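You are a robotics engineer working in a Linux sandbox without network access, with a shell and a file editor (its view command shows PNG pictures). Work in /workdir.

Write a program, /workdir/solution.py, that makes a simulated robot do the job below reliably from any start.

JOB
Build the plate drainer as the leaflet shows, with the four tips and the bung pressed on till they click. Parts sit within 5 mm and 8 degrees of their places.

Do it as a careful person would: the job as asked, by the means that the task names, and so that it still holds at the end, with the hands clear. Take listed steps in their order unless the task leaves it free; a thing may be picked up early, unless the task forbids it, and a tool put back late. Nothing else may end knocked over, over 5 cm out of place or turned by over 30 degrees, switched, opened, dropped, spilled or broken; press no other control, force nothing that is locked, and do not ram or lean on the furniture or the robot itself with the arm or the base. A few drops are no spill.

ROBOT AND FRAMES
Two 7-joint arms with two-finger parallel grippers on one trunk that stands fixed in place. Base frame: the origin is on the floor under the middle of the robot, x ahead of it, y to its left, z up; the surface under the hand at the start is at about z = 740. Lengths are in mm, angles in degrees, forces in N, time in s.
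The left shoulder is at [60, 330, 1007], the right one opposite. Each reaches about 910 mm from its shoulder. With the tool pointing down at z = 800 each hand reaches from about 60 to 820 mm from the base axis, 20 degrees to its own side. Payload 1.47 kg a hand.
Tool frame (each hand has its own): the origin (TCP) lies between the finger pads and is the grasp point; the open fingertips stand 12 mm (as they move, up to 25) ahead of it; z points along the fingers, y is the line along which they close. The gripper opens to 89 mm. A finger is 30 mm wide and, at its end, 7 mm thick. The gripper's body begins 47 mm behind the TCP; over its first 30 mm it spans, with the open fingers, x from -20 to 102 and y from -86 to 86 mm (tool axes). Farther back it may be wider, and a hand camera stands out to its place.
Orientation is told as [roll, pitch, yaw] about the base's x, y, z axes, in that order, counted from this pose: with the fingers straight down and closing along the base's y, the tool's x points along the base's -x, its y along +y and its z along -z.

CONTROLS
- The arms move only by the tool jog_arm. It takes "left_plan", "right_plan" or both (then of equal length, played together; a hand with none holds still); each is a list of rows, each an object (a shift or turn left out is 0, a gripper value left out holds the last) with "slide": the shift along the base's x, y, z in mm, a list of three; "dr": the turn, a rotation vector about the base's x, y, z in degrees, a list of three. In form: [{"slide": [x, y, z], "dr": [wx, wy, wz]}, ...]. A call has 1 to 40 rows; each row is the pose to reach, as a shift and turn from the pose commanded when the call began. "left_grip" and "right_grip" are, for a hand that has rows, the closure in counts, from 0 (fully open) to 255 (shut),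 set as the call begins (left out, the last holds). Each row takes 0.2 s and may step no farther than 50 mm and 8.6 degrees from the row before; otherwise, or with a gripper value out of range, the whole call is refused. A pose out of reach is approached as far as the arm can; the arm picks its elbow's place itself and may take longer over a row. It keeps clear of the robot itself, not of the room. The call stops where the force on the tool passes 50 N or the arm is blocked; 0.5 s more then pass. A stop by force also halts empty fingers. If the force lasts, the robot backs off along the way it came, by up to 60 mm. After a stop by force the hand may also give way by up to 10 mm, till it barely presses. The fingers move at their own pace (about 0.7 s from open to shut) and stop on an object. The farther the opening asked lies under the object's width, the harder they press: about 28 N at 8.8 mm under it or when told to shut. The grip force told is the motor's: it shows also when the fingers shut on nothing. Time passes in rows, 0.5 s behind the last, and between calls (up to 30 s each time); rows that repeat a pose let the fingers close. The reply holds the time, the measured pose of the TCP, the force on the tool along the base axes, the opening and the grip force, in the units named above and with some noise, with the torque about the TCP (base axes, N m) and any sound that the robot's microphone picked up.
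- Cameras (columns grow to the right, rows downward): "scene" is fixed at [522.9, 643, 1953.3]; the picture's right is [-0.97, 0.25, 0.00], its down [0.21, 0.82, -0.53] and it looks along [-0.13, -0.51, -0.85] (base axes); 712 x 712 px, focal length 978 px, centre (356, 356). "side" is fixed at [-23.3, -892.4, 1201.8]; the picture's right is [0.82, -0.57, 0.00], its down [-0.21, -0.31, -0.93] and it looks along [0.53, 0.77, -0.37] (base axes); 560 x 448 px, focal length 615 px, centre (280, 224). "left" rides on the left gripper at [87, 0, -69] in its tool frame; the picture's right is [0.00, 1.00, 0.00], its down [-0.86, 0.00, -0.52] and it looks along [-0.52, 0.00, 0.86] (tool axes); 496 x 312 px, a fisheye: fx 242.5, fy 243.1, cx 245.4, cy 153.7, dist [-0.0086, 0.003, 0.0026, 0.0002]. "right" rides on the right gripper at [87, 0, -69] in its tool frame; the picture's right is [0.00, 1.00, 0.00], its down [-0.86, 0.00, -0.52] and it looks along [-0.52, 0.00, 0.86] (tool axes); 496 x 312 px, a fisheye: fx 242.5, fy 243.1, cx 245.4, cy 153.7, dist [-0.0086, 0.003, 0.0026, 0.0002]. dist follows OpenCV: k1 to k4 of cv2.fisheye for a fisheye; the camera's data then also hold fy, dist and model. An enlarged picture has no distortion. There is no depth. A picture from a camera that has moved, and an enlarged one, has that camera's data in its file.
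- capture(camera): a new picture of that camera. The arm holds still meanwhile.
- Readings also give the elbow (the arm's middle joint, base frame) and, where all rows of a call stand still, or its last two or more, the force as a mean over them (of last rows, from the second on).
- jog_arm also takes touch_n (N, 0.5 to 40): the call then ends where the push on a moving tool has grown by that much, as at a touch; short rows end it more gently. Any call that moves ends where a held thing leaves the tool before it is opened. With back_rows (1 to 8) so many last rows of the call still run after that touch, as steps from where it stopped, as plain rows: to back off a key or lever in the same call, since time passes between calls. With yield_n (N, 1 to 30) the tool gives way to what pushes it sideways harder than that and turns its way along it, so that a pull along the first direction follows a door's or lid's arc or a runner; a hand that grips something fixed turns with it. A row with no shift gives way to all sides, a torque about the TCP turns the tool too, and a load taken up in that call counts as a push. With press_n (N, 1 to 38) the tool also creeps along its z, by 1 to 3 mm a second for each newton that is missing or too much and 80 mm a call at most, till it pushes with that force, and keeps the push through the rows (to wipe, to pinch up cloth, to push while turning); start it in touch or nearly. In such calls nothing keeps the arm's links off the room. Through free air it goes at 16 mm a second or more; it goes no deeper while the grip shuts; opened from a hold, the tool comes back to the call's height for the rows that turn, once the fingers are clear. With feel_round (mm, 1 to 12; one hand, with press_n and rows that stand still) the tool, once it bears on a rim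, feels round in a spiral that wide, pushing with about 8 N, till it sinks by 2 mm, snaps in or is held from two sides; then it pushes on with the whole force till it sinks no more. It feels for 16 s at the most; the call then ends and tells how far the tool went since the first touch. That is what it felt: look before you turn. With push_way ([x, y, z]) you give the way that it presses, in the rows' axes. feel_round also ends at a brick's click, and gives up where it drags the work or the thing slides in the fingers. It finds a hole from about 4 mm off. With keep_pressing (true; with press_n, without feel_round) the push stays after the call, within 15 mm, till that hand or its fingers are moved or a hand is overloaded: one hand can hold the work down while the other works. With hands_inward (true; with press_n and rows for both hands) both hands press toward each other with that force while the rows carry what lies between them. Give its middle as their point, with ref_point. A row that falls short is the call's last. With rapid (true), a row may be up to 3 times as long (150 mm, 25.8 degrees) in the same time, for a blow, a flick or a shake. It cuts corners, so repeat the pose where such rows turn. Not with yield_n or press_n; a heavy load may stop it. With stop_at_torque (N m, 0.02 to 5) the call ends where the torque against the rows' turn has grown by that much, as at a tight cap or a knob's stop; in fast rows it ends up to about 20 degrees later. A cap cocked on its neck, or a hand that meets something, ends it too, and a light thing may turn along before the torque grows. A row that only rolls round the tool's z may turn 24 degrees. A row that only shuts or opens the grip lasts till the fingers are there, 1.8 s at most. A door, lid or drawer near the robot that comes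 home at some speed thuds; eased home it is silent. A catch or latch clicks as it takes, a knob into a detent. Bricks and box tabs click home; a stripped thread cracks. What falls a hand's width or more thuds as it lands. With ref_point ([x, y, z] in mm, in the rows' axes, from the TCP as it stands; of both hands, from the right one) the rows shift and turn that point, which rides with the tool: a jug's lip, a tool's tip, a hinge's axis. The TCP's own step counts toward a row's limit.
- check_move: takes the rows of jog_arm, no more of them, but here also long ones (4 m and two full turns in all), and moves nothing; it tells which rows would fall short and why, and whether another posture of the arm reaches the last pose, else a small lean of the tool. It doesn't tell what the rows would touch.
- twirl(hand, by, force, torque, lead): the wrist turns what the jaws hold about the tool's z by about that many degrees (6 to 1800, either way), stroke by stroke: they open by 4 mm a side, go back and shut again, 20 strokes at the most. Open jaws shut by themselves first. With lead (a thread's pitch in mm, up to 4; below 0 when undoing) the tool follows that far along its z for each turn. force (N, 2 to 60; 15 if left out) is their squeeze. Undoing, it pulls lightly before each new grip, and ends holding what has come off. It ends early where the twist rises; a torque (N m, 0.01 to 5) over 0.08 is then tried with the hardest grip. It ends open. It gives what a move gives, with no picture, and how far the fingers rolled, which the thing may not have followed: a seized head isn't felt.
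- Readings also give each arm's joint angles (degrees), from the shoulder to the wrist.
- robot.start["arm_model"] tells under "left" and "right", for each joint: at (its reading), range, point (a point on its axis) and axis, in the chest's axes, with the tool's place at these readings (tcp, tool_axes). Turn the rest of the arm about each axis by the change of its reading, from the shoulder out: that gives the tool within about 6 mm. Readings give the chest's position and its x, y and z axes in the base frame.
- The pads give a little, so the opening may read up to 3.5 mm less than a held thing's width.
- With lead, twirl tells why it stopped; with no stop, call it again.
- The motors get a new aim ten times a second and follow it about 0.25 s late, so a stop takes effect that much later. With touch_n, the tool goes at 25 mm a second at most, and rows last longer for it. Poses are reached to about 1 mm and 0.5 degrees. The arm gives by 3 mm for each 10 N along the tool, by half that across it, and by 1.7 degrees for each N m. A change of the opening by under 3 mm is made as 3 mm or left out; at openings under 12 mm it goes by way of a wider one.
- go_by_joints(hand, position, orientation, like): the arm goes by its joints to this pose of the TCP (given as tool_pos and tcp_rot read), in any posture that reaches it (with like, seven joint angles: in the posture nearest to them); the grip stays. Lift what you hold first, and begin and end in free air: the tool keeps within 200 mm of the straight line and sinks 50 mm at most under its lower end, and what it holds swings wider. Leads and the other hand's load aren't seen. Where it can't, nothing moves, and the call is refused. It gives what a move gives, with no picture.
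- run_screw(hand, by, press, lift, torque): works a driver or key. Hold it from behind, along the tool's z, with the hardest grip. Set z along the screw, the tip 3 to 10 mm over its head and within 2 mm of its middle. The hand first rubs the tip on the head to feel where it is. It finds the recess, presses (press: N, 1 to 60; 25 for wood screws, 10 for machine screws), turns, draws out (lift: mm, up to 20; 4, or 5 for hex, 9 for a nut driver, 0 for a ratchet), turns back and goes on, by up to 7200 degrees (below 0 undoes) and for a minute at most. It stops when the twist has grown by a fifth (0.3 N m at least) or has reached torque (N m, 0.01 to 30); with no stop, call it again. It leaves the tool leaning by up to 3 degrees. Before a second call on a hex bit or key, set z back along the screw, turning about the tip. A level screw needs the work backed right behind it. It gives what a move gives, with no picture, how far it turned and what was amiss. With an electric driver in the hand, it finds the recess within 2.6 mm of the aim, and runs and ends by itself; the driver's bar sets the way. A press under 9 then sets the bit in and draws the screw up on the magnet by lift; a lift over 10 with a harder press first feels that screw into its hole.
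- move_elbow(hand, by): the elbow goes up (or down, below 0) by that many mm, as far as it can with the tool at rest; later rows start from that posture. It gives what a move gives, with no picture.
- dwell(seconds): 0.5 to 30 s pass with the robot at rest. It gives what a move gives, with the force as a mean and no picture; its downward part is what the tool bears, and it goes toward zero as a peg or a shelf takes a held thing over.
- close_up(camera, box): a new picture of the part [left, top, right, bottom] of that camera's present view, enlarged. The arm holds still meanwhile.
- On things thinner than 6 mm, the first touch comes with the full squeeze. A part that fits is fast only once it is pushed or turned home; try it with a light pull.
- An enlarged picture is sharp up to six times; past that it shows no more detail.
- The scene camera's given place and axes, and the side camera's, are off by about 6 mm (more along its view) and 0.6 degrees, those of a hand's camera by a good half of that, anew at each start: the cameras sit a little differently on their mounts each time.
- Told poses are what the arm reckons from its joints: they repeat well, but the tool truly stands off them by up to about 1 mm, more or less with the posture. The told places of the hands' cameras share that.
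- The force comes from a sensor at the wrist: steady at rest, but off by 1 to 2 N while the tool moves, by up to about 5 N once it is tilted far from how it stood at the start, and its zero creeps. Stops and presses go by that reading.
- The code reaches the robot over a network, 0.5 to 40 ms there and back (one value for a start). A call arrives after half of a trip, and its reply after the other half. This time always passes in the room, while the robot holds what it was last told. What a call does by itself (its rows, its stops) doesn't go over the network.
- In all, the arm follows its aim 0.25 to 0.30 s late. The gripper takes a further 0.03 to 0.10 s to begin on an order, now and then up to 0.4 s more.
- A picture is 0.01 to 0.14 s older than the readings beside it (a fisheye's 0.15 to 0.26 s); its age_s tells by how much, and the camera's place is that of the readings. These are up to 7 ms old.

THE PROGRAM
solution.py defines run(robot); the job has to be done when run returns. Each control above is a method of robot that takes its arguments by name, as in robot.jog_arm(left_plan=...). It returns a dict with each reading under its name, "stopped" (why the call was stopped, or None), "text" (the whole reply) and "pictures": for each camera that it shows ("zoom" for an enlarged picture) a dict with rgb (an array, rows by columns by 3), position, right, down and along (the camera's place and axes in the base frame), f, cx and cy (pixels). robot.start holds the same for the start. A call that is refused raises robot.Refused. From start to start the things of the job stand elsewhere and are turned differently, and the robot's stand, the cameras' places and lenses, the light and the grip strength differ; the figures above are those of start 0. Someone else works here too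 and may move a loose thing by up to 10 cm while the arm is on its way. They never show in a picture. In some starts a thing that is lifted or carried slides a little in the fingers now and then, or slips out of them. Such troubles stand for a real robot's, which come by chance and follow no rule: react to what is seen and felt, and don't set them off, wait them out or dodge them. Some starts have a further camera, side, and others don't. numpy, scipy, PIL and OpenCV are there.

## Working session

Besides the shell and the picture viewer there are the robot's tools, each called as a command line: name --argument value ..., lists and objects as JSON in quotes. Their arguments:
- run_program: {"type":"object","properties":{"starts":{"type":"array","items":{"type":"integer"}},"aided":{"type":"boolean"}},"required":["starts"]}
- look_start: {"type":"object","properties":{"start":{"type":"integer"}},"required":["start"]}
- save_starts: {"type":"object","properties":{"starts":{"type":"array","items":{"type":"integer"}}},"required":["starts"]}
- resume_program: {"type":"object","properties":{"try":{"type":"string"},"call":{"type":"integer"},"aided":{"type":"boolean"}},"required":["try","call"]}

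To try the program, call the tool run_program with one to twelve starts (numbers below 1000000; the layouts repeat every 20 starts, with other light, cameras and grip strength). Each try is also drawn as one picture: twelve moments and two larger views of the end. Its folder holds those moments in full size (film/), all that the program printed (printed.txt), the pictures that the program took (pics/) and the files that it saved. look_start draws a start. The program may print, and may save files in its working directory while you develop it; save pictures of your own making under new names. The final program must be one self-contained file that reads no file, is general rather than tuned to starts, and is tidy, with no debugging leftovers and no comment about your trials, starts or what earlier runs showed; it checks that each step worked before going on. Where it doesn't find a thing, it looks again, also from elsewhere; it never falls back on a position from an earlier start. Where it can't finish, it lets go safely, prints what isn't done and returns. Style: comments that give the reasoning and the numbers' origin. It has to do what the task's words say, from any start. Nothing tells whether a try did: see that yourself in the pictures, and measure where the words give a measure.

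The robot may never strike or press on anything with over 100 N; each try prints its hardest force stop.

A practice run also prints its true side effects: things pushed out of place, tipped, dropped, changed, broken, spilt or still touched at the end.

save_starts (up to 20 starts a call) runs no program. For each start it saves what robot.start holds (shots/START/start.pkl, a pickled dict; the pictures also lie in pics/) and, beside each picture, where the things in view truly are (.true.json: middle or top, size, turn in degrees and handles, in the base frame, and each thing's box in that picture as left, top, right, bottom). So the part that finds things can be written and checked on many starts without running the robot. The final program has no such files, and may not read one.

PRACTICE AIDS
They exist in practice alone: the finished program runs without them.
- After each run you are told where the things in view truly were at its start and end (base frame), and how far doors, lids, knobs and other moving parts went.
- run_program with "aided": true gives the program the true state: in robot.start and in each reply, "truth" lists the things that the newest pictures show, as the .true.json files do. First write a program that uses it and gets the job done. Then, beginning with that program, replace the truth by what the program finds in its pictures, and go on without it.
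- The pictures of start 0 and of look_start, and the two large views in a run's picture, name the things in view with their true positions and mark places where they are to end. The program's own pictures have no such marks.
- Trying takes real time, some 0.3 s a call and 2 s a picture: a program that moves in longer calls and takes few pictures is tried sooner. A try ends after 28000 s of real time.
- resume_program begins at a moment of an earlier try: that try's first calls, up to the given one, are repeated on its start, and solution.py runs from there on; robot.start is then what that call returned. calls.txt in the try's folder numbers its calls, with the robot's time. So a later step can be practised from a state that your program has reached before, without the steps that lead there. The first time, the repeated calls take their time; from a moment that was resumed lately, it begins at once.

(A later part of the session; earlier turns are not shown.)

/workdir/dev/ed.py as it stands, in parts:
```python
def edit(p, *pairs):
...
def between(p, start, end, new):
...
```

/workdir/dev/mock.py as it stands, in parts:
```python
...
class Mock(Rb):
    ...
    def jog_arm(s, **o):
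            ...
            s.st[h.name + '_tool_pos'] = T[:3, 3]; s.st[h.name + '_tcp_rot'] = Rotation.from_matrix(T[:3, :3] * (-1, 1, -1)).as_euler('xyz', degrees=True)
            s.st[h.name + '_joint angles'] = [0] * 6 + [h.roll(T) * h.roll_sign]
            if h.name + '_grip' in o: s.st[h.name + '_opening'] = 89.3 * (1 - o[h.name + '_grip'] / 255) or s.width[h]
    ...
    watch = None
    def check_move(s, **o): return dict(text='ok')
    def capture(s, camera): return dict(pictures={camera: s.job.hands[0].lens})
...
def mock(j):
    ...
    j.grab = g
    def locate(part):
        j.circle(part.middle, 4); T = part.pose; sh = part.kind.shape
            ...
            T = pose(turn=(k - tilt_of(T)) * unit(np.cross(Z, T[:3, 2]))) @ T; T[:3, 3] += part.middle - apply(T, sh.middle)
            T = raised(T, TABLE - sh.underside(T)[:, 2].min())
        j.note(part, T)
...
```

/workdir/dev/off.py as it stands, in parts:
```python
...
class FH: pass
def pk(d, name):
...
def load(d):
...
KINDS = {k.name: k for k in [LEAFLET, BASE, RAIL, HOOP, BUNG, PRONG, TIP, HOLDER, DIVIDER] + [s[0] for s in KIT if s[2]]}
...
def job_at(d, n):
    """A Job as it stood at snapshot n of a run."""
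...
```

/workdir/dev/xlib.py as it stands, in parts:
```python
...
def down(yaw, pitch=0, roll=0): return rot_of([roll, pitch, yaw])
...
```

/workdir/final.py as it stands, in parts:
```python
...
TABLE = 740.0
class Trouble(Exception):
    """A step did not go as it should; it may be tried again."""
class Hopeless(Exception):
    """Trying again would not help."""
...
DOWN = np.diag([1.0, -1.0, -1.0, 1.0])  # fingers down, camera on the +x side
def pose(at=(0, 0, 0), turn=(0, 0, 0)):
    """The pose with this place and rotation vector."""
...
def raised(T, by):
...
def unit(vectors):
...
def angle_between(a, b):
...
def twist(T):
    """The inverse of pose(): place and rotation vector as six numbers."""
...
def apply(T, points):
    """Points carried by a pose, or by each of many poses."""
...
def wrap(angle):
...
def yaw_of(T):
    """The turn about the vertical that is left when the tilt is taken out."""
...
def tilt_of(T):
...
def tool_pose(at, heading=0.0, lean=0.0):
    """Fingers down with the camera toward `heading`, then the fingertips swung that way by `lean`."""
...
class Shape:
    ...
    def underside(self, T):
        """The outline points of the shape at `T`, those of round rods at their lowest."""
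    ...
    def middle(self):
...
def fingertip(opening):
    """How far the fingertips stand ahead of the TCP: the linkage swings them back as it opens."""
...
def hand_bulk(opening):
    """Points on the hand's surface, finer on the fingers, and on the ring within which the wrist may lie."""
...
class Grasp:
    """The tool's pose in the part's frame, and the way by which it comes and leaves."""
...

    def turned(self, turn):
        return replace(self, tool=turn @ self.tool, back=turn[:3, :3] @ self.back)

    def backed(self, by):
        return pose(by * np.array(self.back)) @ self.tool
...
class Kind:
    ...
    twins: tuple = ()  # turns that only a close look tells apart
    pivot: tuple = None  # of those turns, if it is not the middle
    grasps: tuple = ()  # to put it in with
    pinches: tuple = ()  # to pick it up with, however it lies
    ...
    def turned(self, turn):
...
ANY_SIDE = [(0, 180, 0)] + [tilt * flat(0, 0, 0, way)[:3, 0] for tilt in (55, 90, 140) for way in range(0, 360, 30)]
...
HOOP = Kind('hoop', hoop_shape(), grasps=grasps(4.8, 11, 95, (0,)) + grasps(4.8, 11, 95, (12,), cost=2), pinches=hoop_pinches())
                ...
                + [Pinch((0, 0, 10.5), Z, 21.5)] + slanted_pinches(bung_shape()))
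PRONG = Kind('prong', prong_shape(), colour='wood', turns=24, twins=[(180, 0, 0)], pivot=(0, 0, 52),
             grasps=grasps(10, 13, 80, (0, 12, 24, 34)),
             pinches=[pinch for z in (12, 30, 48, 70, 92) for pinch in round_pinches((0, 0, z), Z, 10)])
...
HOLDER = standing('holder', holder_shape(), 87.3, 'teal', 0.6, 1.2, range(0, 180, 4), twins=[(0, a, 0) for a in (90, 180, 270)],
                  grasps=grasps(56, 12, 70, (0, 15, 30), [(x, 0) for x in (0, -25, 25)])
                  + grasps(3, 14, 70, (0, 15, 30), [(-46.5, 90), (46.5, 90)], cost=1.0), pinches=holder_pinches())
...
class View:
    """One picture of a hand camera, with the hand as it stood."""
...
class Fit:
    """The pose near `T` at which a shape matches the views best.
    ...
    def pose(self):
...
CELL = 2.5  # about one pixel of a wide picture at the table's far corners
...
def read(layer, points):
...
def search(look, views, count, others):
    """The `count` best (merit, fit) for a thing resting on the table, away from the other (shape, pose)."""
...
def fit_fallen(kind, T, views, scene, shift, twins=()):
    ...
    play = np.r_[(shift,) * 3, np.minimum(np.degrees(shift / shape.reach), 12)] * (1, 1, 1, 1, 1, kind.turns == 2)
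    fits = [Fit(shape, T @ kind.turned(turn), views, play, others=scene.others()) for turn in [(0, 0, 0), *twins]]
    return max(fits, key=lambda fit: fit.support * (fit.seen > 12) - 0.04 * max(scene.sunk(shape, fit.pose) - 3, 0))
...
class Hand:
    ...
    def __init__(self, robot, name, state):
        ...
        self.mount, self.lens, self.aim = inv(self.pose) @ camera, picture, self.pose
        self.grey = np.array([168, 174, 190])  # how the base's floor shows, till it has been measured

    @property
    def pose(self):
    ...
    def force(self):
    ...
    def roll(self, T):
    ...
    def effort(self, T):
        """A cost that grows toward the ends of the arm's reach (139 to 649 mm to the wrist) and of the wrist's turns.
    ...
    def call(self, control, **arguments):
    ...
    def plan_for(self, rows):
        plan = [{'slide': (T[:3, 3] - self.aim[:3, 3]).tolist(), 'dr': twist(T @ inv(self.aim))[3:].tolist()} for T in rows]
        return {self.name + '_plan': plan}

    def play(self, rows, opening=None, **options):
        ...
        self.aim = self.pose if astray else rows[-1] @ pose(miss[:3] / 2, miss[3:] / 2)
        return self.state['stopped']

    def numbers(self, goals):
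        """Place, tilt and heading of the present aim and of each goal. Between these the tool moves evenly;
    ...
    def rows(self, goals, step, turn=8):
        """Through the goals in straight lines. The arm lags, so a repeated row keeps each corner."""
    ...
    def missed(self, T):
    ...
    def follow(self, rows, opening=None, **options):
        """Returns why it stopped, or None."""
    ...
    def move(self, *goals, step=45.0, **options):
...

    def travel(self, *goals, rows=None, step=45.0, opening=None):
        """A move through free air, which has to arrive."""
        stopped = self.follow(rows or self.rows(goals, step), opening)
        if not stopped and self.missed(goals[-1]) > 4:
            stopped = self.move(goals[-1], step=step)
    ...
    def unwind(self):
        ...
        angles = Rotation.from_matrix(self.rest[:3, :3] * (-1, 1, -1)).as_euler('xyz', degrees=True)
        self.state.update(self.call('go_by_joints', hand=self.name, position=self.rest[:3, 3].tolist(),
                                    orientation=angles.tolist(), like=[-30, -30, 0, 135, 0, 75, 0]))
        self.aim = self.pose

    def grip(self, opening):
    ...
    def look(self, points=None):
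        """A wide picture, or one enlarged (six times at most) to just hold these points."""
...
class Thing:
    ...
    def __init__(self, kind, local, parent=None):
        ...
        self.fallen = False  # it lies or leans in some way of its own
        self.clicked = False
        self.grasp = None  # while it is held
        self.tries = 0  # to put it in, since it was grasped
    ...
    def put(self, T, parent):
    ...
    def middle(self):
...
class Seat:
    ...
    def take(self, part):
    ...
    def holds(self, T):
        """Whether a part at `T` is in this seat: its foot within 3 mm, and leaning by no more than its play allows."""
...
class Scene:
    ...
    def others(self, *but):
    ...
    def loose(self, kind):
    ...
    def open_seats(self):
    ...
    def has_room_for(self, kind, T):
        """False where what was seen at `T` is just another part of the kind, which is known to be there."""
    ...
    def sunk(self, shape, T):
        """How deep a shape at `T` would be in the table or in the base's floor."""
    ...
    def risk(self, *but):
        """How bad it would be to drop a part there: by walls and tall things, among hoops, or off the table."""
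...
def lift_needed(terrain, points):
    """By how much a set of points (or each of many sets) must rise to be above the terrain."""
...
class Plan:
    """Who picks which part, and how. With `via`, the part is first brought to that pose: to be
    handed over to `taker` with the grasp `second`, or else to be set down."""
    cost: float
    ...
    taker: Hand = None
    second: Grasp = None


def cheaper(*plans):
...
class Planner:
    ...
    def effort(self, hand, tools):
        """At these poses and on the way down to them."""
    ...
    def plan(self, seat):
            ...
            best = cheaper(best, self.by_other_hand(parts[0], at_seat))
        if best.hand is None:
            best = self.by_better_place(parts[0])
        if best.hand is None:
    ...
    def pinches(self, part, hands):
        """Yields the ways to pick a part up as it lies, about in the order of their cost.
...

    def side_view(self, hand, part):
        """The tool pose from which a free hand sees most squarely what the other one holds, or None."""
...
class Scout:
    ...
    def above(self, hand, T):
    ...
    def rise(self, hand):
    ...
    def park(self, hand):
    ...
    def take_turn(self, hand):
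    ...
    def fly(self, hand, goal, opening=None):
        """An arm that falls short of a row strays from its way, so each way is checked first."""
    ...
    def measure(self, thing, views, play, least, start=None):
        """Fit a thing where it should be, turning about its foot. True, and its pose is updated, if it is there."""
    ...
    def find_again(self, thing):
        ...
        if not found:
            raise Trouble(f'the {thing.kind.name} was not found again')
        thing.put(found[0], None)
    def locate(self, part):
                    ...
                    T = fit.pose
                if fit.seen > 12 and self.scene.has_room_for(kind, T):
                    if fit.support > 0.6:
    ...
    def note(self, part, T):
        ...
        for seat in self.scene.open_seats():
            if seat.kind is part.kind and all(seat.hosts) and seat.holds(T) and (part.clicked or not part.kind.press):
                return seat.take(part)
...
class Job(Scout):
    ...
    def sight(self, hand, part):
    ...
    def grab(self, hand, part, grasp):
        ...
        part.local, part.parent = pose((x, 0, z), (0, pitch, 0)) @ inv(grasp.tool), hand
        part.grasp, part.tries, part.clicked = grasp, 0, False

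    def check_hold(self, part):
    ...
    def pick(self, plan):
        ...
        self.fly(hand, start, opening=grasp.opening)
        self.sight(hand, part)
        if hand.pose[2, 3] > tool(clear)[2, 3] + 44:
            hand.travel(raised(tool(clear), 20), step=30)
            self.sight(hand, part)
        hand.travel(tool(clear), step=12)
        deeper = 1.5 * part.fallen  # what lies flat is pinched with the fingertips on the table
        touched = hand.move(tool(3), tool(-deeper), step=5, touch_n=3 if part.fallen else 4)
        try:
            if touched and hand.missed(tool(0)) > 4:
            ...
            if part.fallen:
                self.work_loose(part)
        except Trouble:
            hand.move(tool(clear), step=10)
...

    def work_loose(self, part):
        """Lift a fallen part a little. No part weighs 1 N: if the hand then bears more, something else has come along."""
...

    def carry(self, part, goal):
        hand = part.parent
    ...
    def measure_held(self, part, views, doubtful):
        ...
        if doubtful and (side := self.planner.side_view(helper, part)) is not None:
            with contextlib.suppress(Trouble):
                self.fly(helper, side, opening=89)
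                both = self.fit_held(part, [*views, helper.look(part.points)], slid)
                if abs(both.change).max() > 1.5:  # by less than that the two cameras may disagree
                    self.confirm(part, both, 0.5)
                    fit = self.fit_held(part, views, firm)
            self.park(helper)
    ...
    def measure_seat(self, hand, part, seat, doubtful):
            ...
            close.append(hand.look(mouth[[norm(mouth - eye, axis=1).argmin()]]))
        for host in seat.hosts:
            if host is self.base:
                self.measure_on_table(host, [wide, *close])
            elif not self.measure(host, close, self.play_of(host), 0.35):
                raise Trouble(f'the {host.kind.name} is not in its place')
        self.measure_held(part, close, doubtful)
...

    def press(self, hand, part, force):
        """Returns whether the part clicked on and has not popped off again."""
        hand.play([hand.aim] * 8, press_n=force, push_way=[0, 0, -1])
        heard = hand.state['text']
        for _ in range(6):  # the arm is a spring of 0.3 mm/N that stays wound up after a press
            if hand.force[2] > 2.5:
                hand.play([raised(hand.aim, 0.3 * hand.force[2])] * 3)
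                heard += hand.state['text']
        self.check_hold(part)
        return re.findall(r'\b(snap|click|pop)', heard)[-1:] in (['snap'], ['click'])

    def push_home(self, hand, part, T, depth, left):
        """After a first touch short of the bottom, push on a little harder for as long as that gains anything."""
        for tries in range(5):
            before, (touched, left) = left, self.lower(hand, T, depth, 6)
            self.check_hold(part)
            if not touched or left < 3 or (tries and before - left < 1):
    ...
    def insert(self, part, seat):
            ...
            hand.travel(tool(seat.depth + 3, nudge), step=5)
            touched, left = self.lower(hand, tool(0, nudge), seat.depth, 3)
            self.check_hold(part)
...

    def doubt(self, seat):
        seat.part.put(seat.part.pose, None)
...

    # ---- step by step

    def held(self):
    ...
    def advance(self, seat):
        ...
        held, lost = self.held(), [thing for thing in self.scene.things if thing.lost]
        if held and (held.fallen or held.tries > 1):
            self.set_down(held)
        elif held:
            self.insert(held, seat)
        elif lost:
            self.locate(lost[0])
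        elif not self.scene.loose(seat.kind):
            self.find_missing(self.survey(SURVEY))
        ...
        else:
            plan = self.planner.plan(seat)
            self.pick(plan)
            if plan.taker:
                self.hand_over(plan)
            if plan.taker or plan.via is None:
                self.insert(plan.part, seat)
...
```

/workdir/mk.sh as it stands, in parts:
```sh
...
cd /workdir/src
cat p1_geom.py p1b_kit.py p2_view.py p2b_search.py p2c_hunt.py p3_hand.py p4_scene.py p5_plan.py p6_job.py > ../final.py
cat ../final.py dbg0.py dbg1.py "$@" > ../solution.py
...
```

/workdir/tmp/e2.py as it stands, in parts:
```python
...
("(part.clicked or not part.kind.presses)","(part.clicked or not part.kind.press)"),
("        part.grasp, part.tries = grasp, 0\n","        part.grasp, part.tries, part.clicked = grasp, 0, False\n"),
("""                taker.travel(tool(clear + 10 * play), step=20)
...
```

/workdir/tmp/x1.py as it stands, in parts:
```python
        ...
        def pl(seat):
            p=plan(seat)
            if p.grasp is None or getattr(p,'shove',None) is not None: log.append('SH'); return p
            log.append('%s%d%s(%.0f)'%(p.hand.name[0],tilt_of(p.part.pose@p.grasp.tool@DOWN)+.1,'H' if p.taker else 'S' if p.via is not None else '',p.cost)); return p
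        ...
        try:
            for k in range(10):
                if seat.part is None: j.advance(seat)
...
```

View /workdir/tmp/a.png

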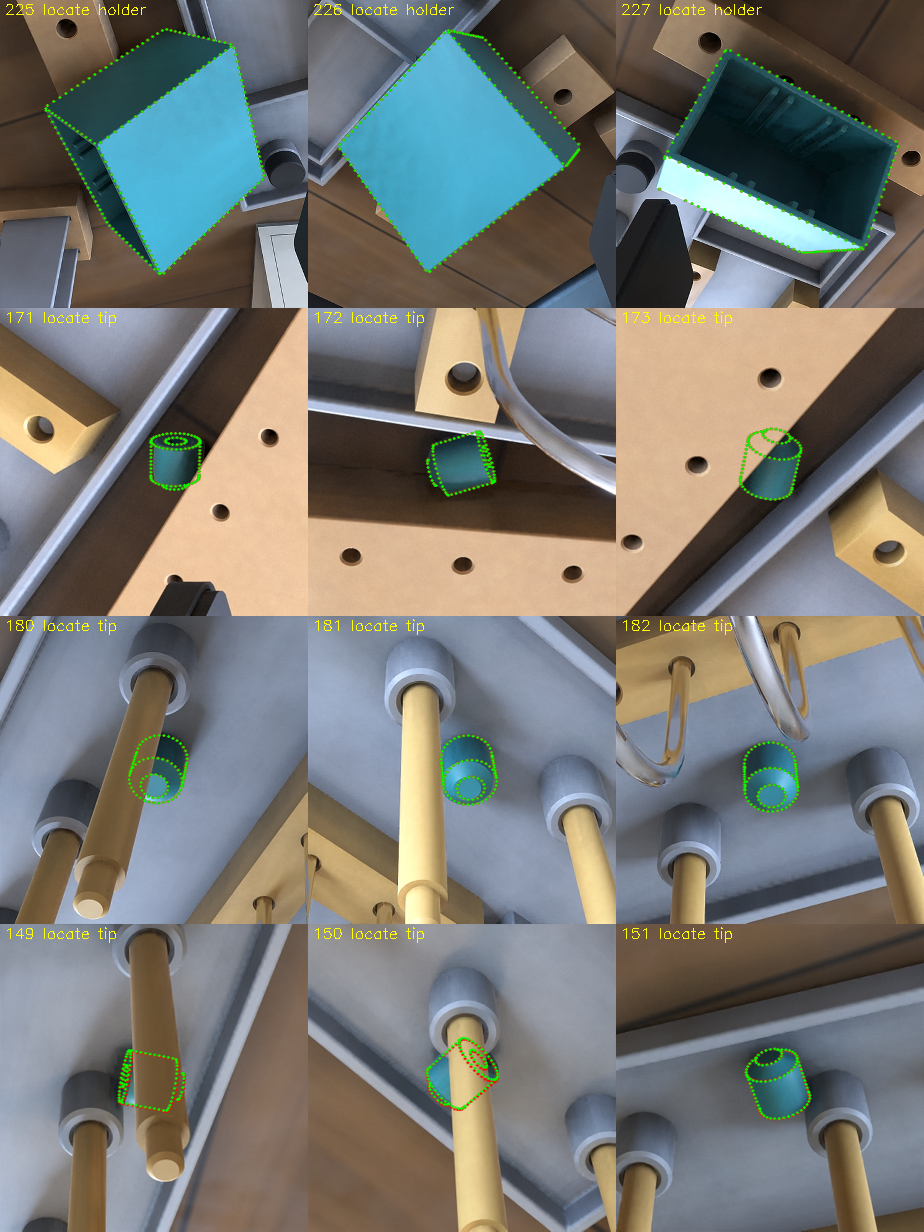

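```bash
cd /workdir && cat > tmp/y1.py <<'E'
# all recorded close looks at fallen parts: fits of all twins, cached
import sys; sys.path.insert(0,'dev')
from off import *
def cases():
    for d in sorted(glob.glob('runs/019*')+glob.glob('runs/02[013]*')):
        try: F=pk(d,'fits'); S=pk(d,'snaps'); L=pk(d,'views')
        except Exception as e: continue
        seen=set()
        for k,f in enumerate(F):
            v=tuple(f['views'])
            if 'T' in f or v in seen or not v or L[v[0]]['pic']['dist'] is not None: continue
            seen.add(v); last=[g for g in F if tuple(g['views'])==v][-1]
            wide=[g for g in F[:k] if 'T' not in g and g['views'] and L[g['views'][0]]['pic']['dist'] is not None]
            wide=[g for g in wide if g['views']==wide[-1]['views']]; kind=KINDS[f['name']]
            start=min(wide,key=lambda g:norm(apply(g['out'],kind.shape.middle)-apply(last['out'],kind.shape.middle))-5*g['support'])['out']
            n=max(k for k,s in enumerate(S) if s['view']<=v[0]); V=[]
            for m in v:
                e=L[m]; h=FH(); h.pose,h.opening,h.mount=e['tool'],e['opening'],e['mount']; h.grey=S[n]['grey'][e['hand']]
                V.append(View(h,dict(e['pic'],rgb=cv2.imread(d+'/v%03d.png'%m)[:,:,::-1].copy())))
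            yield d,v,kind,start,last,V,job_at(d,n)[0].scene
def twins_of(kind):
    m=kind.shape.middle
    if kind is PRONG: return [pose((0,0,z))@pose(m,(a,0,0))@pose(-m) for a in (0,180) for z in (0,-8,8)]
    return [pose(m,t)@pose(-m) for t in [(0,0,0),*kind.twins]]
if __name__=='__main__':
  out=[]
  for d,v,kind,T,last,V,scene in cases():
    if not kind.twins: continue
    shape=kind.shape; rec=[]
    if kind.twins is ANY_SIDE: T=pose(apply(last['out'],shape.middle)-shape.middle)
    play=np.r_[(2.5,)*3,np.minimum(np.degrees(2.5/shape.reach),12)]*(1,1,1,1,1,kind.turns==2)
    for w in twins_of(kind):
        f=Fit(shape,T@w,V,play,others=scene.others()); rec.append((f.support,f.seen,scene.sunk(shape,f.pose),f.pose))
    out.append((d,v,kind.name,last['out'],last['support'],rec))
  pickle.dump(out,open('tmp/twins.pkl','wb')); print(len(out))
E
time python3 tmp/y1.py && cat > tmp/y2.py <<'E'
import sys; sys.path.insert(0,'dev')
from off import *
for d,v,name,T,sup,rec in pickle.load(open('tmp/twins.pkl','rb')):
    k=KINDS[name]; s=np.array([r[0]-0.08*max(r[2]-3,0) for r in rec]); n=np.array([r[1] for r in rec])
    a,b=s.argmax(),((s-0.45)*n).argmax()
    def ang(A,B): return (angle_between(A[:3,2],B[:3,2]) if name!='rail' else abs((angle_between(A[:3,2],B[:3,2])+90)%180-90))
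    def rival(c,val): 
        o=[i for i in range(len(rec)) if ang(rec[i][3],rec[c][3])>35]; i=max(o,key=lambda i:val[i]) if o else c; return '%.2f/%d'%(s[i],n[i])
    print(d[5:],v[0],name,'was %.2f t%.0f'%(sup,tilt_of(T)),'| share %.2f/%d t%.0f rival %s'%(s[a],n[a],tilt_of(rec[a][3]),rival(a,s)),'CHANGED' if ang(rec[a][3],T)>35 else '','| SUM differs %.2f/%d t%.0f'%(s[b],n[b],tilt_of(rec[b][3])) if ang(rec[a][3],rec[b][3])>25 else '')
E
python3 tmp/y2.py
```

```text
130
019_start10 28 rail was 0.86 t3 | share 0.86/861 t3 rival 0.59/850  
019_start7 28 rail was 0.38 t63 | share 0.05/818 t115 rival -0.13/826 CHANGED 
019_start7 31 rail was 0.33 t96 | share 0.44/847 t121 rival 0.11/840 CHANGED 
019_start7 38 rail was 0.42 t123 | share 0.57/814 t71 rival 0.44/848 CHANGED 
019_start7 41 rail was 0.22 t124 | share 0.83/263 t66 rival 0.56/276 CHANGED 
019_start7 46 rail was 0.30 t122 | share 0.37/735 t127 rival 0.31/741  
019_start7 49 rail was 0.20 t51 | share 0.34/739 t53 rival 0.29/739  
019_start7 56 rail was 0.15 t138 | share 0.38/815 t67 rival 0.30/845 CHANGED 
019_start7 59 rail was 0.17 t128 | share 0.35/827 t127 rival 0.28/829  
019_start7 66 rail was 0.34 t124 | share 0.34/837 t124 rival 0.30/845  
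019_start7 69 rail was 0.23 t141 | share 0.38/824 t68 rival 0.27/858 CHANGED 
019_start7 76 rail was 0.18 t151 | share 0.26/695 t79 rival 0.19/718 CHANGED 
019_start7 79 rail was 0.30 t168 | share 0.37/768 t121 rival 0.29/772 CHANGED 
019_start7 86 rail was 0.14 t126 | share 0.29/772 t69 rival 0.19/805 CHANGED 
019_start7 89 rail was 0.18 t156 | share 0.30/784 t109 rival 0.20/735 CHANGED 
019_start7 96 rail was 0.34 t52 | share 0.35/759 t51 rival 0.31/762  
019_start7 99 rail was 0.32 t52 | share 0.36/761 t51 rival 0.33/730  
019_start7 106 rail was 0.39 t133 | share 0.69/269 t81 rival 0.45/284  
019_start7 107 rail was 0.72 t84 | share 0.57/272 t84 rival 0.30/288  
019_start7 113 rail was 0.54 t111 | share 0.58/459 t70 rival 0.41/441  
019_start7 115 rail was 0.60 t100 | share 0.61/192 t100 rival 0.45/210  
019_start7 121 rail was 0.60 t100 | share 0.60/198 t100 rival 0.34/196  
019_start7 129 rail was 0.20 t132 | share 0.35/846 t119 rival 0.23/853  
019_start7 132 rail was 0.44 t119 | share 0.45/835 t67 rival 0.35/855  
019_start7 139 rail was 0.15 t128 | share 0.24/814 t94 rival 0.23/823 CHANGED 
019_start7 142 rail was 0.15 t142 | share 0.35/818 t53 rival 0.27/801 CHANGED 
019_start7 149 rail was 0.39 t62 | share 0.36/840 t84 rival 0.30/862  
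019_start7 152 rail was 0.18 t132 | share 0.21/695 t56 rival 0.21/849 CHANGED 
019_start7 159 rail was 0.13 t29 | share 0.16/845 t96 rival 0.14/837 CHANGED 
019_start7 162 rail was 0.19 t24 | share 0.24/791 t71 rival 0.19/827 CHANGED 
019_start7 169 rail was 0.71 t90 | share 0.71/864 t90 rival 0.61/871  
019_start7 178 rail was 0.91 t0 | share 0.91/869 t0 rival 0.57/858  
019_start7 327 bung was 0.66 t1 | share 0.65/302 t1 rival 0.45/382  
019_start7 336 bung was 0.86 t0 | share 0.87/302 t1 rival 0.45/387  
019_start7 391 tip was 0.66 t1 | share 0.39/239 t49 rival 0.39/245 CHANGED 
019_start7 400 tip was 0.74 t1 | share 0.74/244 t2 rival 0.64/241  
019_start7 430 tip was 0.57 t151 | share 0.82/19 t147 rival 0.74/26  | SUM differs 0.74/26 t152
019_start7 433 tip was 0.72 t150 | share 0.82/15 t147 rival 0.65/25  
019_start8 124 prong was 0.68 t91 | share 0.64/331 t90 rival 0.63/323  
019_start8 133 prong was 0.82 t90 | share 0.82/346 t90 rival 0.75/347  
019_start8 167 prong was 0.80 t102 | share 0.81/320 t102 rival 0.73/329  
019_start9 108 prong was 0.88 t0 | share 0.89/250 t0 rival 0.82/231  
020_start11 161 tip was 0.92 t1 | share 0.92/182 t1 rival 0.79/176  
020_start11 169 tip was 0.81 t1 | share 0.81/181 t1 rival 0.67/175  
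020_start11 177 tip was 0.92 t1 | share 0.92/182 t1 rival 0.79/176  
020_start11 185 tip was 0.76 t1 | share 0.76/181 t1 rival 0.62/176  
020_start13 125 tip was 0.75 t1 | share 0.75/271 t1 rival 0.61/262  
020_start16 76 bung was 0.69 t90 | share 0.69/354 t90 rival 0.36/306  
020_start17 120 tip was 0.77 t92 | share 0.77/264 t92 rival 0.64/263  
020_start19 120 tip was 0.67 t92 | share 0.67/260 t92 rival 0.49/281  
020_start19 129 tip was 0.79 t1 | share 0.79/272 t1 rival 0.63/263  
020_start24 28 rail was 0.66 t85 | share 0.66/835 t85 rival 0.58/856  
021_start1 76 bung was 0.53 t91 | share 0.54/245 t91 rival 0.33/208  
021_start1 81 bung was 0.61 t90 | share 0.61/244 t90 rival 0.35/233  
021_start1 98 prong was 0.87 t90 | share 0.87/347 t90 rival 0.79/344  
021_start1 116 prong was 0.90 t180 | share 0.90/358 t0 rival 0.76/340 CHANGED 
021_start1 130 prong was 0.91 t180 | share 0.91/239 t180 rival 0.79/267  
021_start11 76 bung was 0.71 t5 | share 0.71/299 t5 rival 0.47/381  
021_start11 90 prong was 0.61 t90 | share 0.53/193 t90 rival 0.26/178  
021_start11 99 prong was 0.88 t0 | share 0.88/282 t0 rival 0.79/248  
021_start11 113 prong was 0.80 t101 | share 0.80/308 t101 rival 0.73/313  
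021_start11 131 prong was 0.87 t97 | share 0.87/220 t97 rival 0.74/224  
021_start11 149 tip was 0.73 t1 | share 0.73/271 t1 rival 0.64/263  
021_start11 163 tip was 0.62 t91 | share 0.62/266 t91 rival 0.53/266  
021_start11 181 tip was 0.75 t1 | share 0.75/263 t1 rival 0.60/254  
021_start12 34 rail was 0.83 t180 | share 0.83/871 t180 rival 0.55/822  
021_start12 94 bung was 0.67 t54 | share 0.67/316 t54 rival 0.40/286  
021_start12 103 bung was 0.86 t0 | share 0.86/299 t0 rival 0.61/383  
021_start12 134 bung was 0.79 t1 | share 0.79/298 t1 rival 0.57/382  
021_start12 165 bung was 0.86 t1 | share 0.86/300 t1 rival 0.61/383  
021_start12 196 bung was 0.55 t1 | share 0.56/300 t1 rival 0.37/298  
021_start12 199 bung was 0.47 t1 | share 0.47/298 t1 rival 0.33/296  
021_start12 202 bung was 0.55 t1 | share 0.55/298 t1 rival 0.37/301  
021_start12 209 bung was 0.70 t0 | share 0.68/299 t0 rival 0.51/385  
021_start13 76 bung was 0.74 t0 | share 0.74/291 t0 rival 0.54/391  
021_start13 90 prong was 0.73 t90 | share 0.73/326 t90 rival 0.71/317  
021_start13 108 prong was 0.83 t90 | share 0.83/306 t90 rival 0.78/292  
021_start13 117 prong was 0.71 t90 | share 0.72/343 t90 rival 0.63/344  
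021_start13 126 prong was 0.77 t90 | share 0.77/345 t90 rival 0.69/345  
021_start13 146 prong was 0.92 t76 | share 0.91/107 t76 rival 0.80/109  
021_start13 153 prong was 0.89 t90 | share 0.89/345 t90 rival 0.79/346  
023_start1 76 bung was 0.61 t178 | share 0.61/345 t178 rival 0.35/317  
023_start1 85 bung was 0.67 t179 | share 0.67/352 t179 rival 0.34/316  
023_start1 103 prong was 0.85 t90 | share 0.84/345 t90 rival 0.79/332  
023_start1 112 prong was 0.69 t90 | share 0.69/344 t90 rival 0.64/343  
023_start1 130 prong was 0.77 t90 | share 0.77/347 t90 rival 0.72/343  
023_start1 148 prong was 0.64 t0 | share 0.64/288 t0 rival 0.61/255  
023_start1 157 prong was 0.81 t0 | share 0.81/351 t0 rival 0.69/312  
023_start1 171 tip was 0.63 t91 | share 0.63/207 t91 rival 0.52/188  
023_start1 180 tip was 0.70 t1 | share 0.70/181 t1 rival 0.46/174  
023_start1 189 tip was 0.66 t90 | share 0.66/237 t90 rival 0.56/223  
023_start1 207 tip was 0.67 t89 | share 0.68/282 t89 rival 0.58/261  
023_start1 225 holder was 0.88 t127 | share 0.88/438 t127 rival 0.83/581  | SUM differs 0.83/581 t53
023_start11 76 bung was 0.80 t7 | share 0.22/140 t8 rival 0.09/276  | SUM differs -0.11/47 t179
023_start11 85 prong was 0.64 t90 | share 0.64/350 t90 rival 0.61/345  
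023_start11 104 prong was 0.73 t180 | share 0.87/354 t0 rival 0.73/337 CHANGED 
023_start11 121 prong was 0.82 t0 | share 0.81/358 t0 rival 0.68/319  
023_start11 135 prong was 0.86 t0 | share 0.87/283 t0 rival 0.78/254  
023_start11 149 tip was 0.69 t90 | share 0.70/183 t90 rival 0.54/153  
023_start11 158 tip was 0.69 t92 | share 0.69/259 t93 rival 0.56/281  
023_start11 176 tip was 0.88 t1 | share 0.88/258 t1 rival 0.73/248  
023_start11 212 tip was 0.71 t92 | share 0.71/270 t92 rival 0.60/256  
023_start11 249 tip was 0.72 t1 | share 0.72/272 t1 rival 0.65/264  
023_start11 305 tip was 0.87 t178 | share 0.87/175 t177 rival 0.76/182  
023_start11 343 tip was 0.63 t89 | share 0.62/269 t90 rival 0.50/247  
023_start11 378 tip was 0.63 t91 | share 0.63/278 t91 rival 0.53/257  
023_start11 395 tip was 0.71 t1 | share 0.71/270 t1 rival 0.46/261  
023_start11 409 holder was 0.81 t23 | share 0.81/635 t23 rival 0.80/440  
023_start11 467 prong was 0.80 t174 | share 0.93/261 t174 rival 0.79/312  
023_start12 79 bung was 0.64 t63 | share 0.64/320 t63 rival 0.29/337  
023_start12 88 bung was 0.84 t1 | share 0.84/302 t1 rival 0.59/381  
023_start12 102 prong was 0.67 t0 | share 0.68/290 t0 rival 0.59/290  
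023_start12 116 prong was 0.66 t90 | share 0.66/348 t90 rival 0.61/346  
023_start12 135 prong was 0.71 t180 | share 0.83/357 t0 rival 0.71/317 CHANGED 
023_start12 152 prong was 0.79 t180 | share 0.86/281 t0 rival 0.79/248 CHANGED 
023_start12 169 tip was 0.63 t176 | share 0.63/264 t175 rival 0.56/272  
023_start12 187 tip was 0.67 t1 | share 0.67/271 t1 rival 0.57/262  
023_start12 196 tip was 0.62 t92 | share 0.62/253 t92 rival 0.52/273  
023_start12 214 tip was 0.53 t92 | share 0.53/249 t92 rival 0.40/266  
023_start12 222 tip was 0.74 t92 | share 0.74/265 t92 rival 0.61/246  
023_start12 258 tip was 0.58 t91 | share 0.58/255 t91 rival 0.48/278  
023_start12 266 tip was 0.63 t92 | share 0.63/254 t92 rival 0.50/277  
023_start12 315 tip was 0.59 t92 | share 0.60/274 t91 rival 0.57/254  
023_start12 323 tip was 0.56 t93 | share 0.61/266 t92 rival 0.54/254  
023_start12 363 tip was 0.76 t1 | share 0.76/271 t1 rival 0.60/262  
023_start12 420 tip was 0.55 t1 | share 0.55/271 t1 rival 0.39/238  
023_start12 423 tip was 0.47 t5 | share 0.47/272 t5 rival 0.37/248  
023_start12 426 tip was 0.59 t1 | share 0.59/271 t1 rival 0.43/261  
023_start12 434 tip was 0.66 t1 | share 0.66/271 t0 rival 0.51/262  
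023_start13 76 bung was 0.81 t2 | share 0.81/301 t2 rival 0.58/382  
real	8m26.845s
user	13m39.373s
sys	0m3.884s
```

```bash
cd /workdir && rm -rf src_bak_023 && cp -r src src_bak_023 && cat dev/ed.py && cat > tmp/edit.py <<'E'
import sys; sys.path.insert(0,'dev')
from ed import *
edit('p1b_kit',
("    pivot: tuple = None  # of those turns, if it is not the middle\n", "    slides: tuple = (0,)  # likewise, shifts along its z\n"),
("""    def turned(self, turn):
        pivot = np.array(self.pivot or self.shape.middle)
        return pose(pivot, turn) @ pose(-pivot)
""", """    def turned(self, turn, slide=0):
        return pose(self.shape.middle + (0, 0, slide), turn) @ pose(-self.shape.middle)
"""),
("pivot=(0, 0, 52),", "slides=(0, -8, 8),"))
between('p2c_hunt', "    fits = [Fit(shape, T @ kind.turned(turn)", None, '''    starts = [T @ kind.turned(*twin) for twin in itertools.product([(0, 0, 0), *twins], kind.slides)] if twins else [T]
    fits = [Fit(shape, start, views, play, others=scene.others()) for start in starts]
    for fit in fits:  # the drain's boss would pass for a bung that is sunk in the floor
        fit.support = fit.support * (fit.seen > 12) - 0.08 * max(scene.sunk(shape, fit.pose) - 3, 0)
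    # Of those that fit about equally well, the right one explains most edges: the holder's inner rim, say.
    top = max(fit.support for fit in fits)
    return max((fit for fit in fits if fit.support > top - 0.1), key=lambda fit: (fit.support - 0.55 * top) * fit.seen)
''')
edit('p3_hand',
("""        plan = [{'slide': (T[:3, 3] - self.aim[:3, 3]).tolist(), 'dr': twist(T @ inv(self.aim))[3:].tolist()} for T in rows]
        return {self.name + '_plan': plan}
""", """        plan, last = [], np.zeros(3)
        for T in rows:
            turn = twist(T @ inv(self.aim))[3:]
            last = min(turn, turn - 360 * unit(turn), key=lambda vector: norm(vector - last))  # on past half a turn
            plan.append({'slide': (T[:3, 3] - self.aim[:3, 3]).tolist(), 'dr': last.tolist()})
        return {self.name + '_plan': plan}
"""),
("""        return self.state['stopped']

    def numbers""", """        if 'passed its limit' in (self.state['stopped'] or ''):
            self.knocks += 1
            if self.knocks > 1:
                raise Hopeless(f'the {self.name} hand keeps running into something')
        return self.state['stopped']

    def numbers"""),
("  # how the base's floor shows, till it has been measured\n", "  # how the base's floor shows, till it has been measured\n        self.knocks = 0\n"),
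("""    def travel(self, *goals, rows=None, step=45.0, opening=None):
        \"\"\"A move through free air, which has to arrive.\"\"\"
        stopped = self.follow(rows or self.rows(goals, step), opening)
""", """    def travel(self, *goals, rows=None, step=45.0, **options):
        \"\"\"A move through free air, which has to arrive.\"\"\"
        stopped = self.follow(rows or self.rows(goals, step), **options)
"""),
("""        self.state.update(self.call('go_by_joints', hand=self.name, position=self.rest[:3, 3].tolist(),
                                    orientation=angles.tolist(), like=[-30, -30, 0, 135, 0, 75, 0]))
        self.aim = self.pose
""", """        with contextlib.suppress(Trouble):  # where it finds no way, nothing moves
            self.state.update(self.call('go_by_joints', hand=self.name, position=self.rest[:3, 3].tolist(),
                                        orientation=angles.tolist(), like=[-30, -30, 0, 135, 0, 75, 0]))
            self.aim = self.pose
        if self.missed(self.rest) > 20:
            raise Trouble(f'the {self.name} hand cannot get back to its place of rest')
"""))
edit('p4_scene', ("        self.clicked = False\n", ""))
edit('p5_plan',
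("""    \"\"\"Who picks which part, and how. With `via`, the part is first brought to that pose: to be
    handed over to `taker` with the grasp `second`, or else to be set down.\"\"\"""",
"""    \"\"\"Who picks which part, and how. With `via`, the part is first brought to that pose: to be handed
    over to `taker` with the grasp `second`, or else to be set down. With `stroke`, it is only shoved there.\"\"\""""),
("    second: Grasp = None\n", "    second: Grasp = None\n    stroke: np.ndarray = None\n"),
("""        if best.hand is None:
            raise Trouble(f'no hand""", """        misses = sum(norm(T[:3, 3] - parts[0].middle) < 60 for _, T in self.failed)
        if parts[0].parent is None and (best.hand is None or misses % 4 == 3):
            best = self.by_shoving(parts[0]) or best
        if best.hand is None:
            raise Trouble(f'no hand"""),
("""    def side_view(self""", '''    def shoves(self, part):
        """Random tool poses and strokes for the shut fingers, and how far the part would go with each.

        Half of them push it from behind. The others press on its top and drag it, which also works by a wall;
        a part that rolls then goes half as far, and has to stay under the fingertips.
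        """
        random, count, shape = np.random.default_rng(len(self.failed)), 30000, part.kind.shape
        yaw = yaw_of(self.scene.things[0].pose)  # the narrow lanes run along the base
        turns = np.array([tool_pose((0, 0, 0), yaw + heading, lean) for heading in range(0, 360, 15) for lean in (-20, 0, 0, 0, 15, 30, 45)])
        tools, way = random.choice(turns, count), np.radians(yaw + random.choice(np.arange(0, 360, 7.5), count))
        along, lengths = np.c_[np.cos(way), np.sin(way), 0 * way], random.choice((12, 20, 30, 45, 70, 100, 140), (count, 1))
        face = apply(tools, [(x, y, fingertip(0)) for x in (-15, 15) for y in (-7, 7)])
        lower = shape.underside(part.pose)
        upper = 2 * part.points - lower

        outline = part.points[::1 + len(lower) // 80] - part.middle
        in_line = abs(np.cross(Z, along) @ outline.T) < 12
        behind = np.where(in_line, -along @ outline.T, -40).max(1) + np.einsum('npi,ni->np', face, along).max(1) + abs(shape.edges[:, 6]).max()
        pushing = part.middle - (behind[:, None] + 3) * along - face.mean(1) + random.uniform(-4, 4, (count, 1)) * np.cross(Z, along)
        pushing[:, 2] = min(part.middle[2], lower[:, 2].min() + 8) + 1 - face[..., 2].min(1)

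        def on_face(points):
            nearest = np.clip(points, (-10, -5, fingertip(0)), (10, 5, fingertip(0)))
            return np.where(abs(tools[:, 2:3, 0]) > 0.01, nearest * (0, 1, 1) - 13 * np.sign(tools[:, 2:3, 0]) * X, nearest)

        contact = on_face(random.uniform(-12, 12, (count, 3)))
        dragging = random.choice(upper[upper[:, 2] > upper[:, 2].max() - 1.5], count) - np.einsum('nij,nj->ni', tools[:, :3, :3], contact)
        across = np.cross(Z, part.pose[:3, 2]) * (part.kind.turns == 24 and 45 < tilt_of(part.pose) < 135)
        lag = 0.5 * np.outer(lengths * along @ across, across)
        contact = contact - np.einsum('nij,ni->nj', tools[:, :3, :3], lag)
        drags = (norm(on_face(contact) - contact, axis=1) < 2) & (random.random(count) < 0.5)
        tools[:, :3, 3] = np.where(drags[:, None], dragging, pushing)
        return tools, lengths * along, lengths * along - np.where(drags[:, None], lag, 3 * along)

    def by_shoving(self, part):
        """The shove that brings a part to where a pinch fits, else the one that gains most room; None if there is none."""
        tools, strokes, shifts = self.shoves(part)
        terrain, points = self.scene.terrain(part, clutter=0), part.points[::1 + len(part.points) // 60]

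        def blocked(shifts):
            return (read(terrain, points + shifts[..., None, :]) > points[:, 2] + 2.5).mean(-1)

        for step in (41, 5):
            for share in np.linspace(1, 0, 15):
                free = lift_needed(terrain, apply(tools, hand_bulk(0)[::step]) + share * strokes[:, None]) < -0.5
                free &= blocked(share * shifts) <= blocked(0 * X) + 0.03
                tools, strokes, shifts = tools[free], strokes[free], shifts[free]
        ends, cramp = tools.copy(), self.scene.risk(part) / 2
        ends[:, :3, 3] += strokes
        for height, need in ((5, 15), (60, 60)):
            room = CELL * cv2.distanceTransform(np.uint8(terrain < points[:, 2].min() + height), cv2.DIST_L2, 5)
            cramp = cramp + 12 * np.exp(-room / need)
        costs = np.array([np.maximum(self.effort(hand, tools), self.effort(hand, ends)) / 3 for hand in self.hands]) \\
            + read(cramp, points + shifts[:, None]).mean(1) + (tilt_of(tools @ DOWN) / 25) ** 2 + norm(strokes, axis=1) / 100
        plans, where = {}, part.pose
        for side, n in zip(*np.unravel_index(np.argsort(costs, axis=None)[:np.isfinite(costs).sum()], costs.shape)):
            grasp = Grasp(inv(where) @ tools[n], 0, 0)
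            plans.setdefault(tuple(shifts[n] // 15), Plan(costs[side, n], self.hands[side], part, grasp, pose(shifts[n]) @ where, stroke=strokes[n]))
        try:
            for plan in list(plans.values())[:10]:
                part.put(plan.via, None)
                if next(self.pinches(part, self.hands), None):
                    return plan
        finally:
            part.put(where, None)
        return next(iter(plans.values()), None)

    def side_view(self'''))
edit('p6_job',
("raise Trouble(f'the {thing.kind.name} was not found again')", "raise Hopeless(f'the {thing.kind.name} was not found again')"),
("                if fit.seen > 12 and self.scene.has_room_for(kind, T):", "                if self.scene.has_room_for(kind, T):"),
("seat.holds(T) and (part.clicked or not part.kind.press):", "seat.holds(T):"),
("part.grasp, part.tries, part.clicked = grasp, 0, False", "part.grasp, part.tries = grasp, 0"),
("""        self.sight(hand, part)
        if hand.pose[2, 3] > tool(clear)[2, 3] + 44:
            hand.travel(raised(tool(clear), 20), step=30)
            self.sight(hand, part)
        hand.travel(tool(clear), step=12)
""", """        self.sight(hand, part)
        gently = {'touch_n': 6} if part.fallen else {}  # it may lie where the hand only just fits
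        if hand.pose[2, 3] > tool(clear)[2, 3] + 44:
            hand.travel(raised(tool(clear), 20), step=30, **gently)
            self.sight(hand, part)
        hand.travel(tool(clear), step=12, **gently)
        unloaded = hand.force[2]
"""),
("                self.work_loose(part)\n", "                self.lift_out(part, unloaded)\n"))
between('p6_job', "    def work_loose(", "    def carry(", '''    def lift_out(self, part, unloaded):
        """Lift a part a little. None weighs 1 N: if the hand then bears more, something else has come along."""
        hand, start = part.parent, part.parent.aim
        hand.move(raised(start, 12), step=4)
        self.check_hold(part)
        if unloaded - hand.force[2] > 1.8:
            hand.move(start, step=4)
            self.let_go(part, 0)
            raise Trouble(f'the {part.kind.name} is caught')

    def shove(self, plan):
        hand, part = plan.hand, plan.part
        start = part.pose @ plan.grasp.tool
        self.take_turn(hand)
        self.planner.failed.append((hand, start))
        self.fly(hand, self.above(hand, start), opening=0)
        part.lost = True
        if not hand.move(raised(start, 10), step=12, touch_n=4):
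            if hand.move(raised(start, -1.5), step=3, touch_n=3):
                hand.play([raised(hand.aim, -1.2)] * 2)  # on top of the part: this presses with 4 N
            hand.move(pose(plan.stroke) @ hand.aim, step=5, touch_n=5)
            part.put(plan.via, None)
        hand.travel(raised(hand.aim, 15), step=4)
        self.rise(hand)

''')
between('p6_job', "    def press(", "    def push_home(", '''    def press(self, hand, part, force):
        """Returns whether the part clicked on and has not popped off again. Once it is half in, it is pressed on harder."""
        heard, height = '', hand.pose[2, 3]
        for more in (0, 3, 6, 9):
            hand.play([hand.aim] * 8, press_n=force + more, push_way=[0, 0, -1])
            heard += hand.state['text']
            if re.search(r'\\b(snap|click)', heard) or height - hand.pose[2, 3] < 4:
                break
        for _ in range(6):  # the arm is a spring of 0.3 mm/N that stays wound up after a press
            if hand.force[2] > 2.5:
                hand.play([raised(hand.aim, 0.3 * hand.force[2])] * 3)
                heard += hand.state['text']
        self.check_hold(part)
        return re.findall(r'\\b(snap|click|pop)', heard)[-1:] in (['snap'], ['click'])

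''')
between('p6_job', "            touched, left = self.lower(hand, tool(0, nudge), seat.depth, 3)", "    def doubt(", '''            unloaded = hand.force[2]
            touched, left = self.lower(hand, tool(0, nudge), seat.depth, 3)
            self.check_hold(part)
            if kind.press:  # no harder than need be: on a rim, 20 N roll a tip round between the pads
                left = 0 if self.press(hand, part, kind.press + 2.5 * (attempt // 2)) else seat.depth
            elif touched and left > 3:
                left = self.push_home(hand, part, tool(0, nudge), seat.depth, left)
            if left < min(seat.depth / 2, 9):
                break
            self.lift_out(part, unloaded)
            hand.travel(max(hand.aim, tool(seat.depth + 10), key=lambda T: T[2, 3]), hover(), step=15)
            self.check_hold(part)
        else:
            self.doubt(*seat.bearers)
            raise Trouble(f'the {kind.name} does not go in')
        self.let_go(part, 30)
        # A part that has not gone right down stays lost till a look from all sides has settled it;
        # so does a prong that had fallen over, as it would go in upside down just as well.
        if left < 3 and not (kind is PRONG and tilt_of(part.origin) > 5):
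            seat.take(part)
            part.lost = False
            if not self.measure(part, [hand.look(part.points)], self.play_of(part), 0.3):
                self.doubt(seat)
            elif kind is HOOP:
                seat.take(part)  # it leans at the least touch

''')
between('p6_job', "    def doubt(", "    # ---- step by step", '''    def doubt(self, *seats):
        for seat in seats:
            if seat.part is not self.base:
                seat.part.put(seat.part.pose, None)
                seat.part.lost, seat.part = True, None

''')
edit('p6_job',
("""        for host in seat.hosts:
            if host is self.base:""", """        for bearer, host in zip(seat.bearers, seat.hosts):
            if host is self.base:"""),
("""                raise Trouble(f'the {host.kind.name} is not in its place')""", """                self.doubt(bearer)
                raise Trouble(f'the {host.kind.name} is not in its place')"""),
("""        if held and (held.fallen or held.tries > 1):
            self.set_down(held)
        elif held:
            self.insert(held, seat)
        elif lost:
            self.locate(lost[0])
""", """        if held and (held.fallen or held.tries > 1 or held.kind is not seat.kind and not lost):
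            self.set_down(held)
        elif lost:
            self.locate(lost[0])
        elif held:
            self.insert(held, seat)
"""),
("""            plan = self.planner.plan(seat)
            self.pick(plan)
""", """            plan = self.planner.plan(seat)
            if plan.stroke is not None:
                return self.shove(plan)
            self.pick(plan)
"""),
("""        with contextlib.suppress(Trouble):
            if part := self.held():
                self.set_down(part)
        with contextlib.suppress(Trouble):
            if part := self.held():
                part.parent.move""", """        with contextlib.suppress(Trouble, Hopeless):
            if part := self.held():
                self.set_down(part)
        with contextlib.suppress(Trouble, Hopeless):
            if part := self.held():
                part.parent.move"""),
("""            with contextlib.suppress(Trouble):
                self.park(hand)""", """            with contextlib.suppress(Trouble, Hopeless):
                self.park(hand)"""))
E
python3 tmp/edit.py && ./mk.sh && python3 tmp/v2.py 3 | tail -3
```

```text
def edit(p, *pairs):
    p='/workdir/src/'+p.removesuffix('.py')+'.py'; s=open(p).read()
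    for a,b in pairs:
        assert s.count(a)==1,(a,s.count(a)); s=s.replace(a,b)
    open(p,'w').write(s)
def between(p, start, end, new):
    p='/workdir/src/'+p.removesuffix('.py')+'.py'; s=open(p).read(); i=s.index(start); j=s.index(end,i) if end else len(s)
    open(p,'w').write(s[:i]+new+s[j:])
divider 20 z [15, 37, 40, 101, 110]
divider 20 z [15, 37, 40, 101, 110]
11.434614896774292
```

```bash
cd /workdir && python3 - <<'E'
import re
s=open('dev/mock.py').read()
s=s.replace("T = raised(T, TABLE - sh.underside(T)[:, 2].min())","T = raised(T, -200); T = raised(T, j.scene.sunk(sh, T))")
s=s.replace("    def locate(part):","""    shove = j.shove
    def sh_(plan): m.width[plan.hand] = 0; return shove(plan)
    j.shove = sh_
    def locate(part):""")
s=s.replace("    def check_move","    def go_by_joints(s, hand, position, orientation, like):\n        s.st[hand + '_tool_pos'], s.st[hand + '_tcp_rot'], s.st[hand + '_joint angles'] = position, orientation, like; return {}\n    def check_move")
open('dev/mock.py','w').write(s)
s=open('tmp/x1.py').read()
s=s.replace("if p.grasp is None or getattr(p,'shove',None) is not None: log.append('SH'); return p","if p.stroke is not None: log.append('SH%.0f/%.0f:%.0f'%(norm(p.stroke),norm(p.via[:3,3]-p.part.pose[:3,3]),tilt_of(p.part.pose@p.grasp.tool@DOWN))); return p")
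s=s.replace("range(10):","range(16):")
open('tmp/x1.py','w').write(s)
E
cat > tmp/y3.py <<'E'
import sys; sys.path.insert(0,'dev')
from mock import *
def go(j,part):
    seat=next(s for s in j.scene.open_seats() if s.kind is part.kind); m=mock(j); plan=j.planner.plan; log=[]
    for h in j.hands: h.state[h.name+'_joint angles']=[0]*5+[70,h.roll(h.pose)*h.roll_sign]
    def pl(seat):
        t=time.time(); p=plan(seat); T=p.part.pose@p.grasp.tool@DOWN; loc=apply(inv(j.base.pose),p.part.middle)
        print('  ',p.hand.name,'at',np.round(loc),'hd %.0f lean %.0f cost %.1f'%(wrap(yaw_of(T)-yaw_of(j.base.pose)),tilt_of(T),p.cost),'SHOVE %s -> %s'%(np.round(p.stroke),np.round(p.via[:3,3]-p.part.pose[:3,3])) if p.stroke is not None else 'HO' if p.taker else 'SD' if p.via is not None else 'direct','%.1fs'%(time.time()-t),flush=True); return p
    j.planner.plan=pl
    try:
        for k in range(20):
            if seat.part is None: j.advance(seat)
    except (Trouble,Hopeless) as e: print('   **',e)
    print('  done' if seat.part else '  FAILED')
if __name__=='__main__':
  for d,n in (('023_start1',29),('023_start1',38),('023_start11',31),('023_start1',53)):
    j,S=job_at('runs/'+d,n); parts=[t for t in j.scene.things if t.fallen]; part=parts[-1] if n!=38 else min(parts,key=lambda p:norm(p.middle[:2]-(490,8)))
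    if n==53: part=j.scene.loose(HOLDER)[0]; part.put(part.pose@HOLDER.turned((0,180,0)),None)
    for p in parts: p.fallen=p is part
    print(d,n,part.kind.name,np.round(part.middle),tilt_of(part.pose)); go(j,part)
E
python3 tmp/y3.py
```

```text
023_start1 29 tip [434. 212. 748.] 91.40446382618943
   left at [-174.   -7.    8.] hd -45 lean 15 cost 13.8 SHOVE [-11.   5.   0.] -> [-9.  1.  0.] 3.3s
   left at [-175.  -15.    7.] hd 135 lean 20 cost 13.4 SHOVE [-12.  -1.   0.] -> [-11.  -3.   0.] 2.6s
   right at [-171.  -26.    9.] hd 165 lean 0 cost 12.6 SHOVE [12. -0. -0.] -> [10.  3.  0.] 3.6s
   ** no hand can get at the tip
  FAILED
023_start1 38 tip [490.   8. 756.] 1.4237664904834995
   left at [29. 53. 15.] hd 150 lean 30 cost 16.4 SHOVE [ 3. 12.  0.] -> [2. 9. 0.] 4.7s
   ** no hand can get at the tip
  FAILED
023_start11 31 tip [ 378. -160.  755.] 89.78992290363584
   left at [-84.  85.  15.] hd 105 lean 20 cost 14.6 SHOVE [ 13. -15.   0.] -> [ 11. -13.   0.] 5.4s
   left at [-96.  73.  15.] hd -90 lean 45 cost 18.0 SHOVE [-10.  -6.   0.] -> [-10.  -3.   0.] 5.5s
   left at [-100.   82.   15.] hd -87 lean 45 cost 25.1 SD 1.9s
   left at [ 393. -127.   10.] hd -85 lean 0 cost 1.5 direct 0.2s
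  done
023_start1 53 holder [ 438. -154.  790.] 52.910073519478736
   right at [193.   3.  49.] hd -2 lean 53 cost 5.6 direct 0.5s
  done
```

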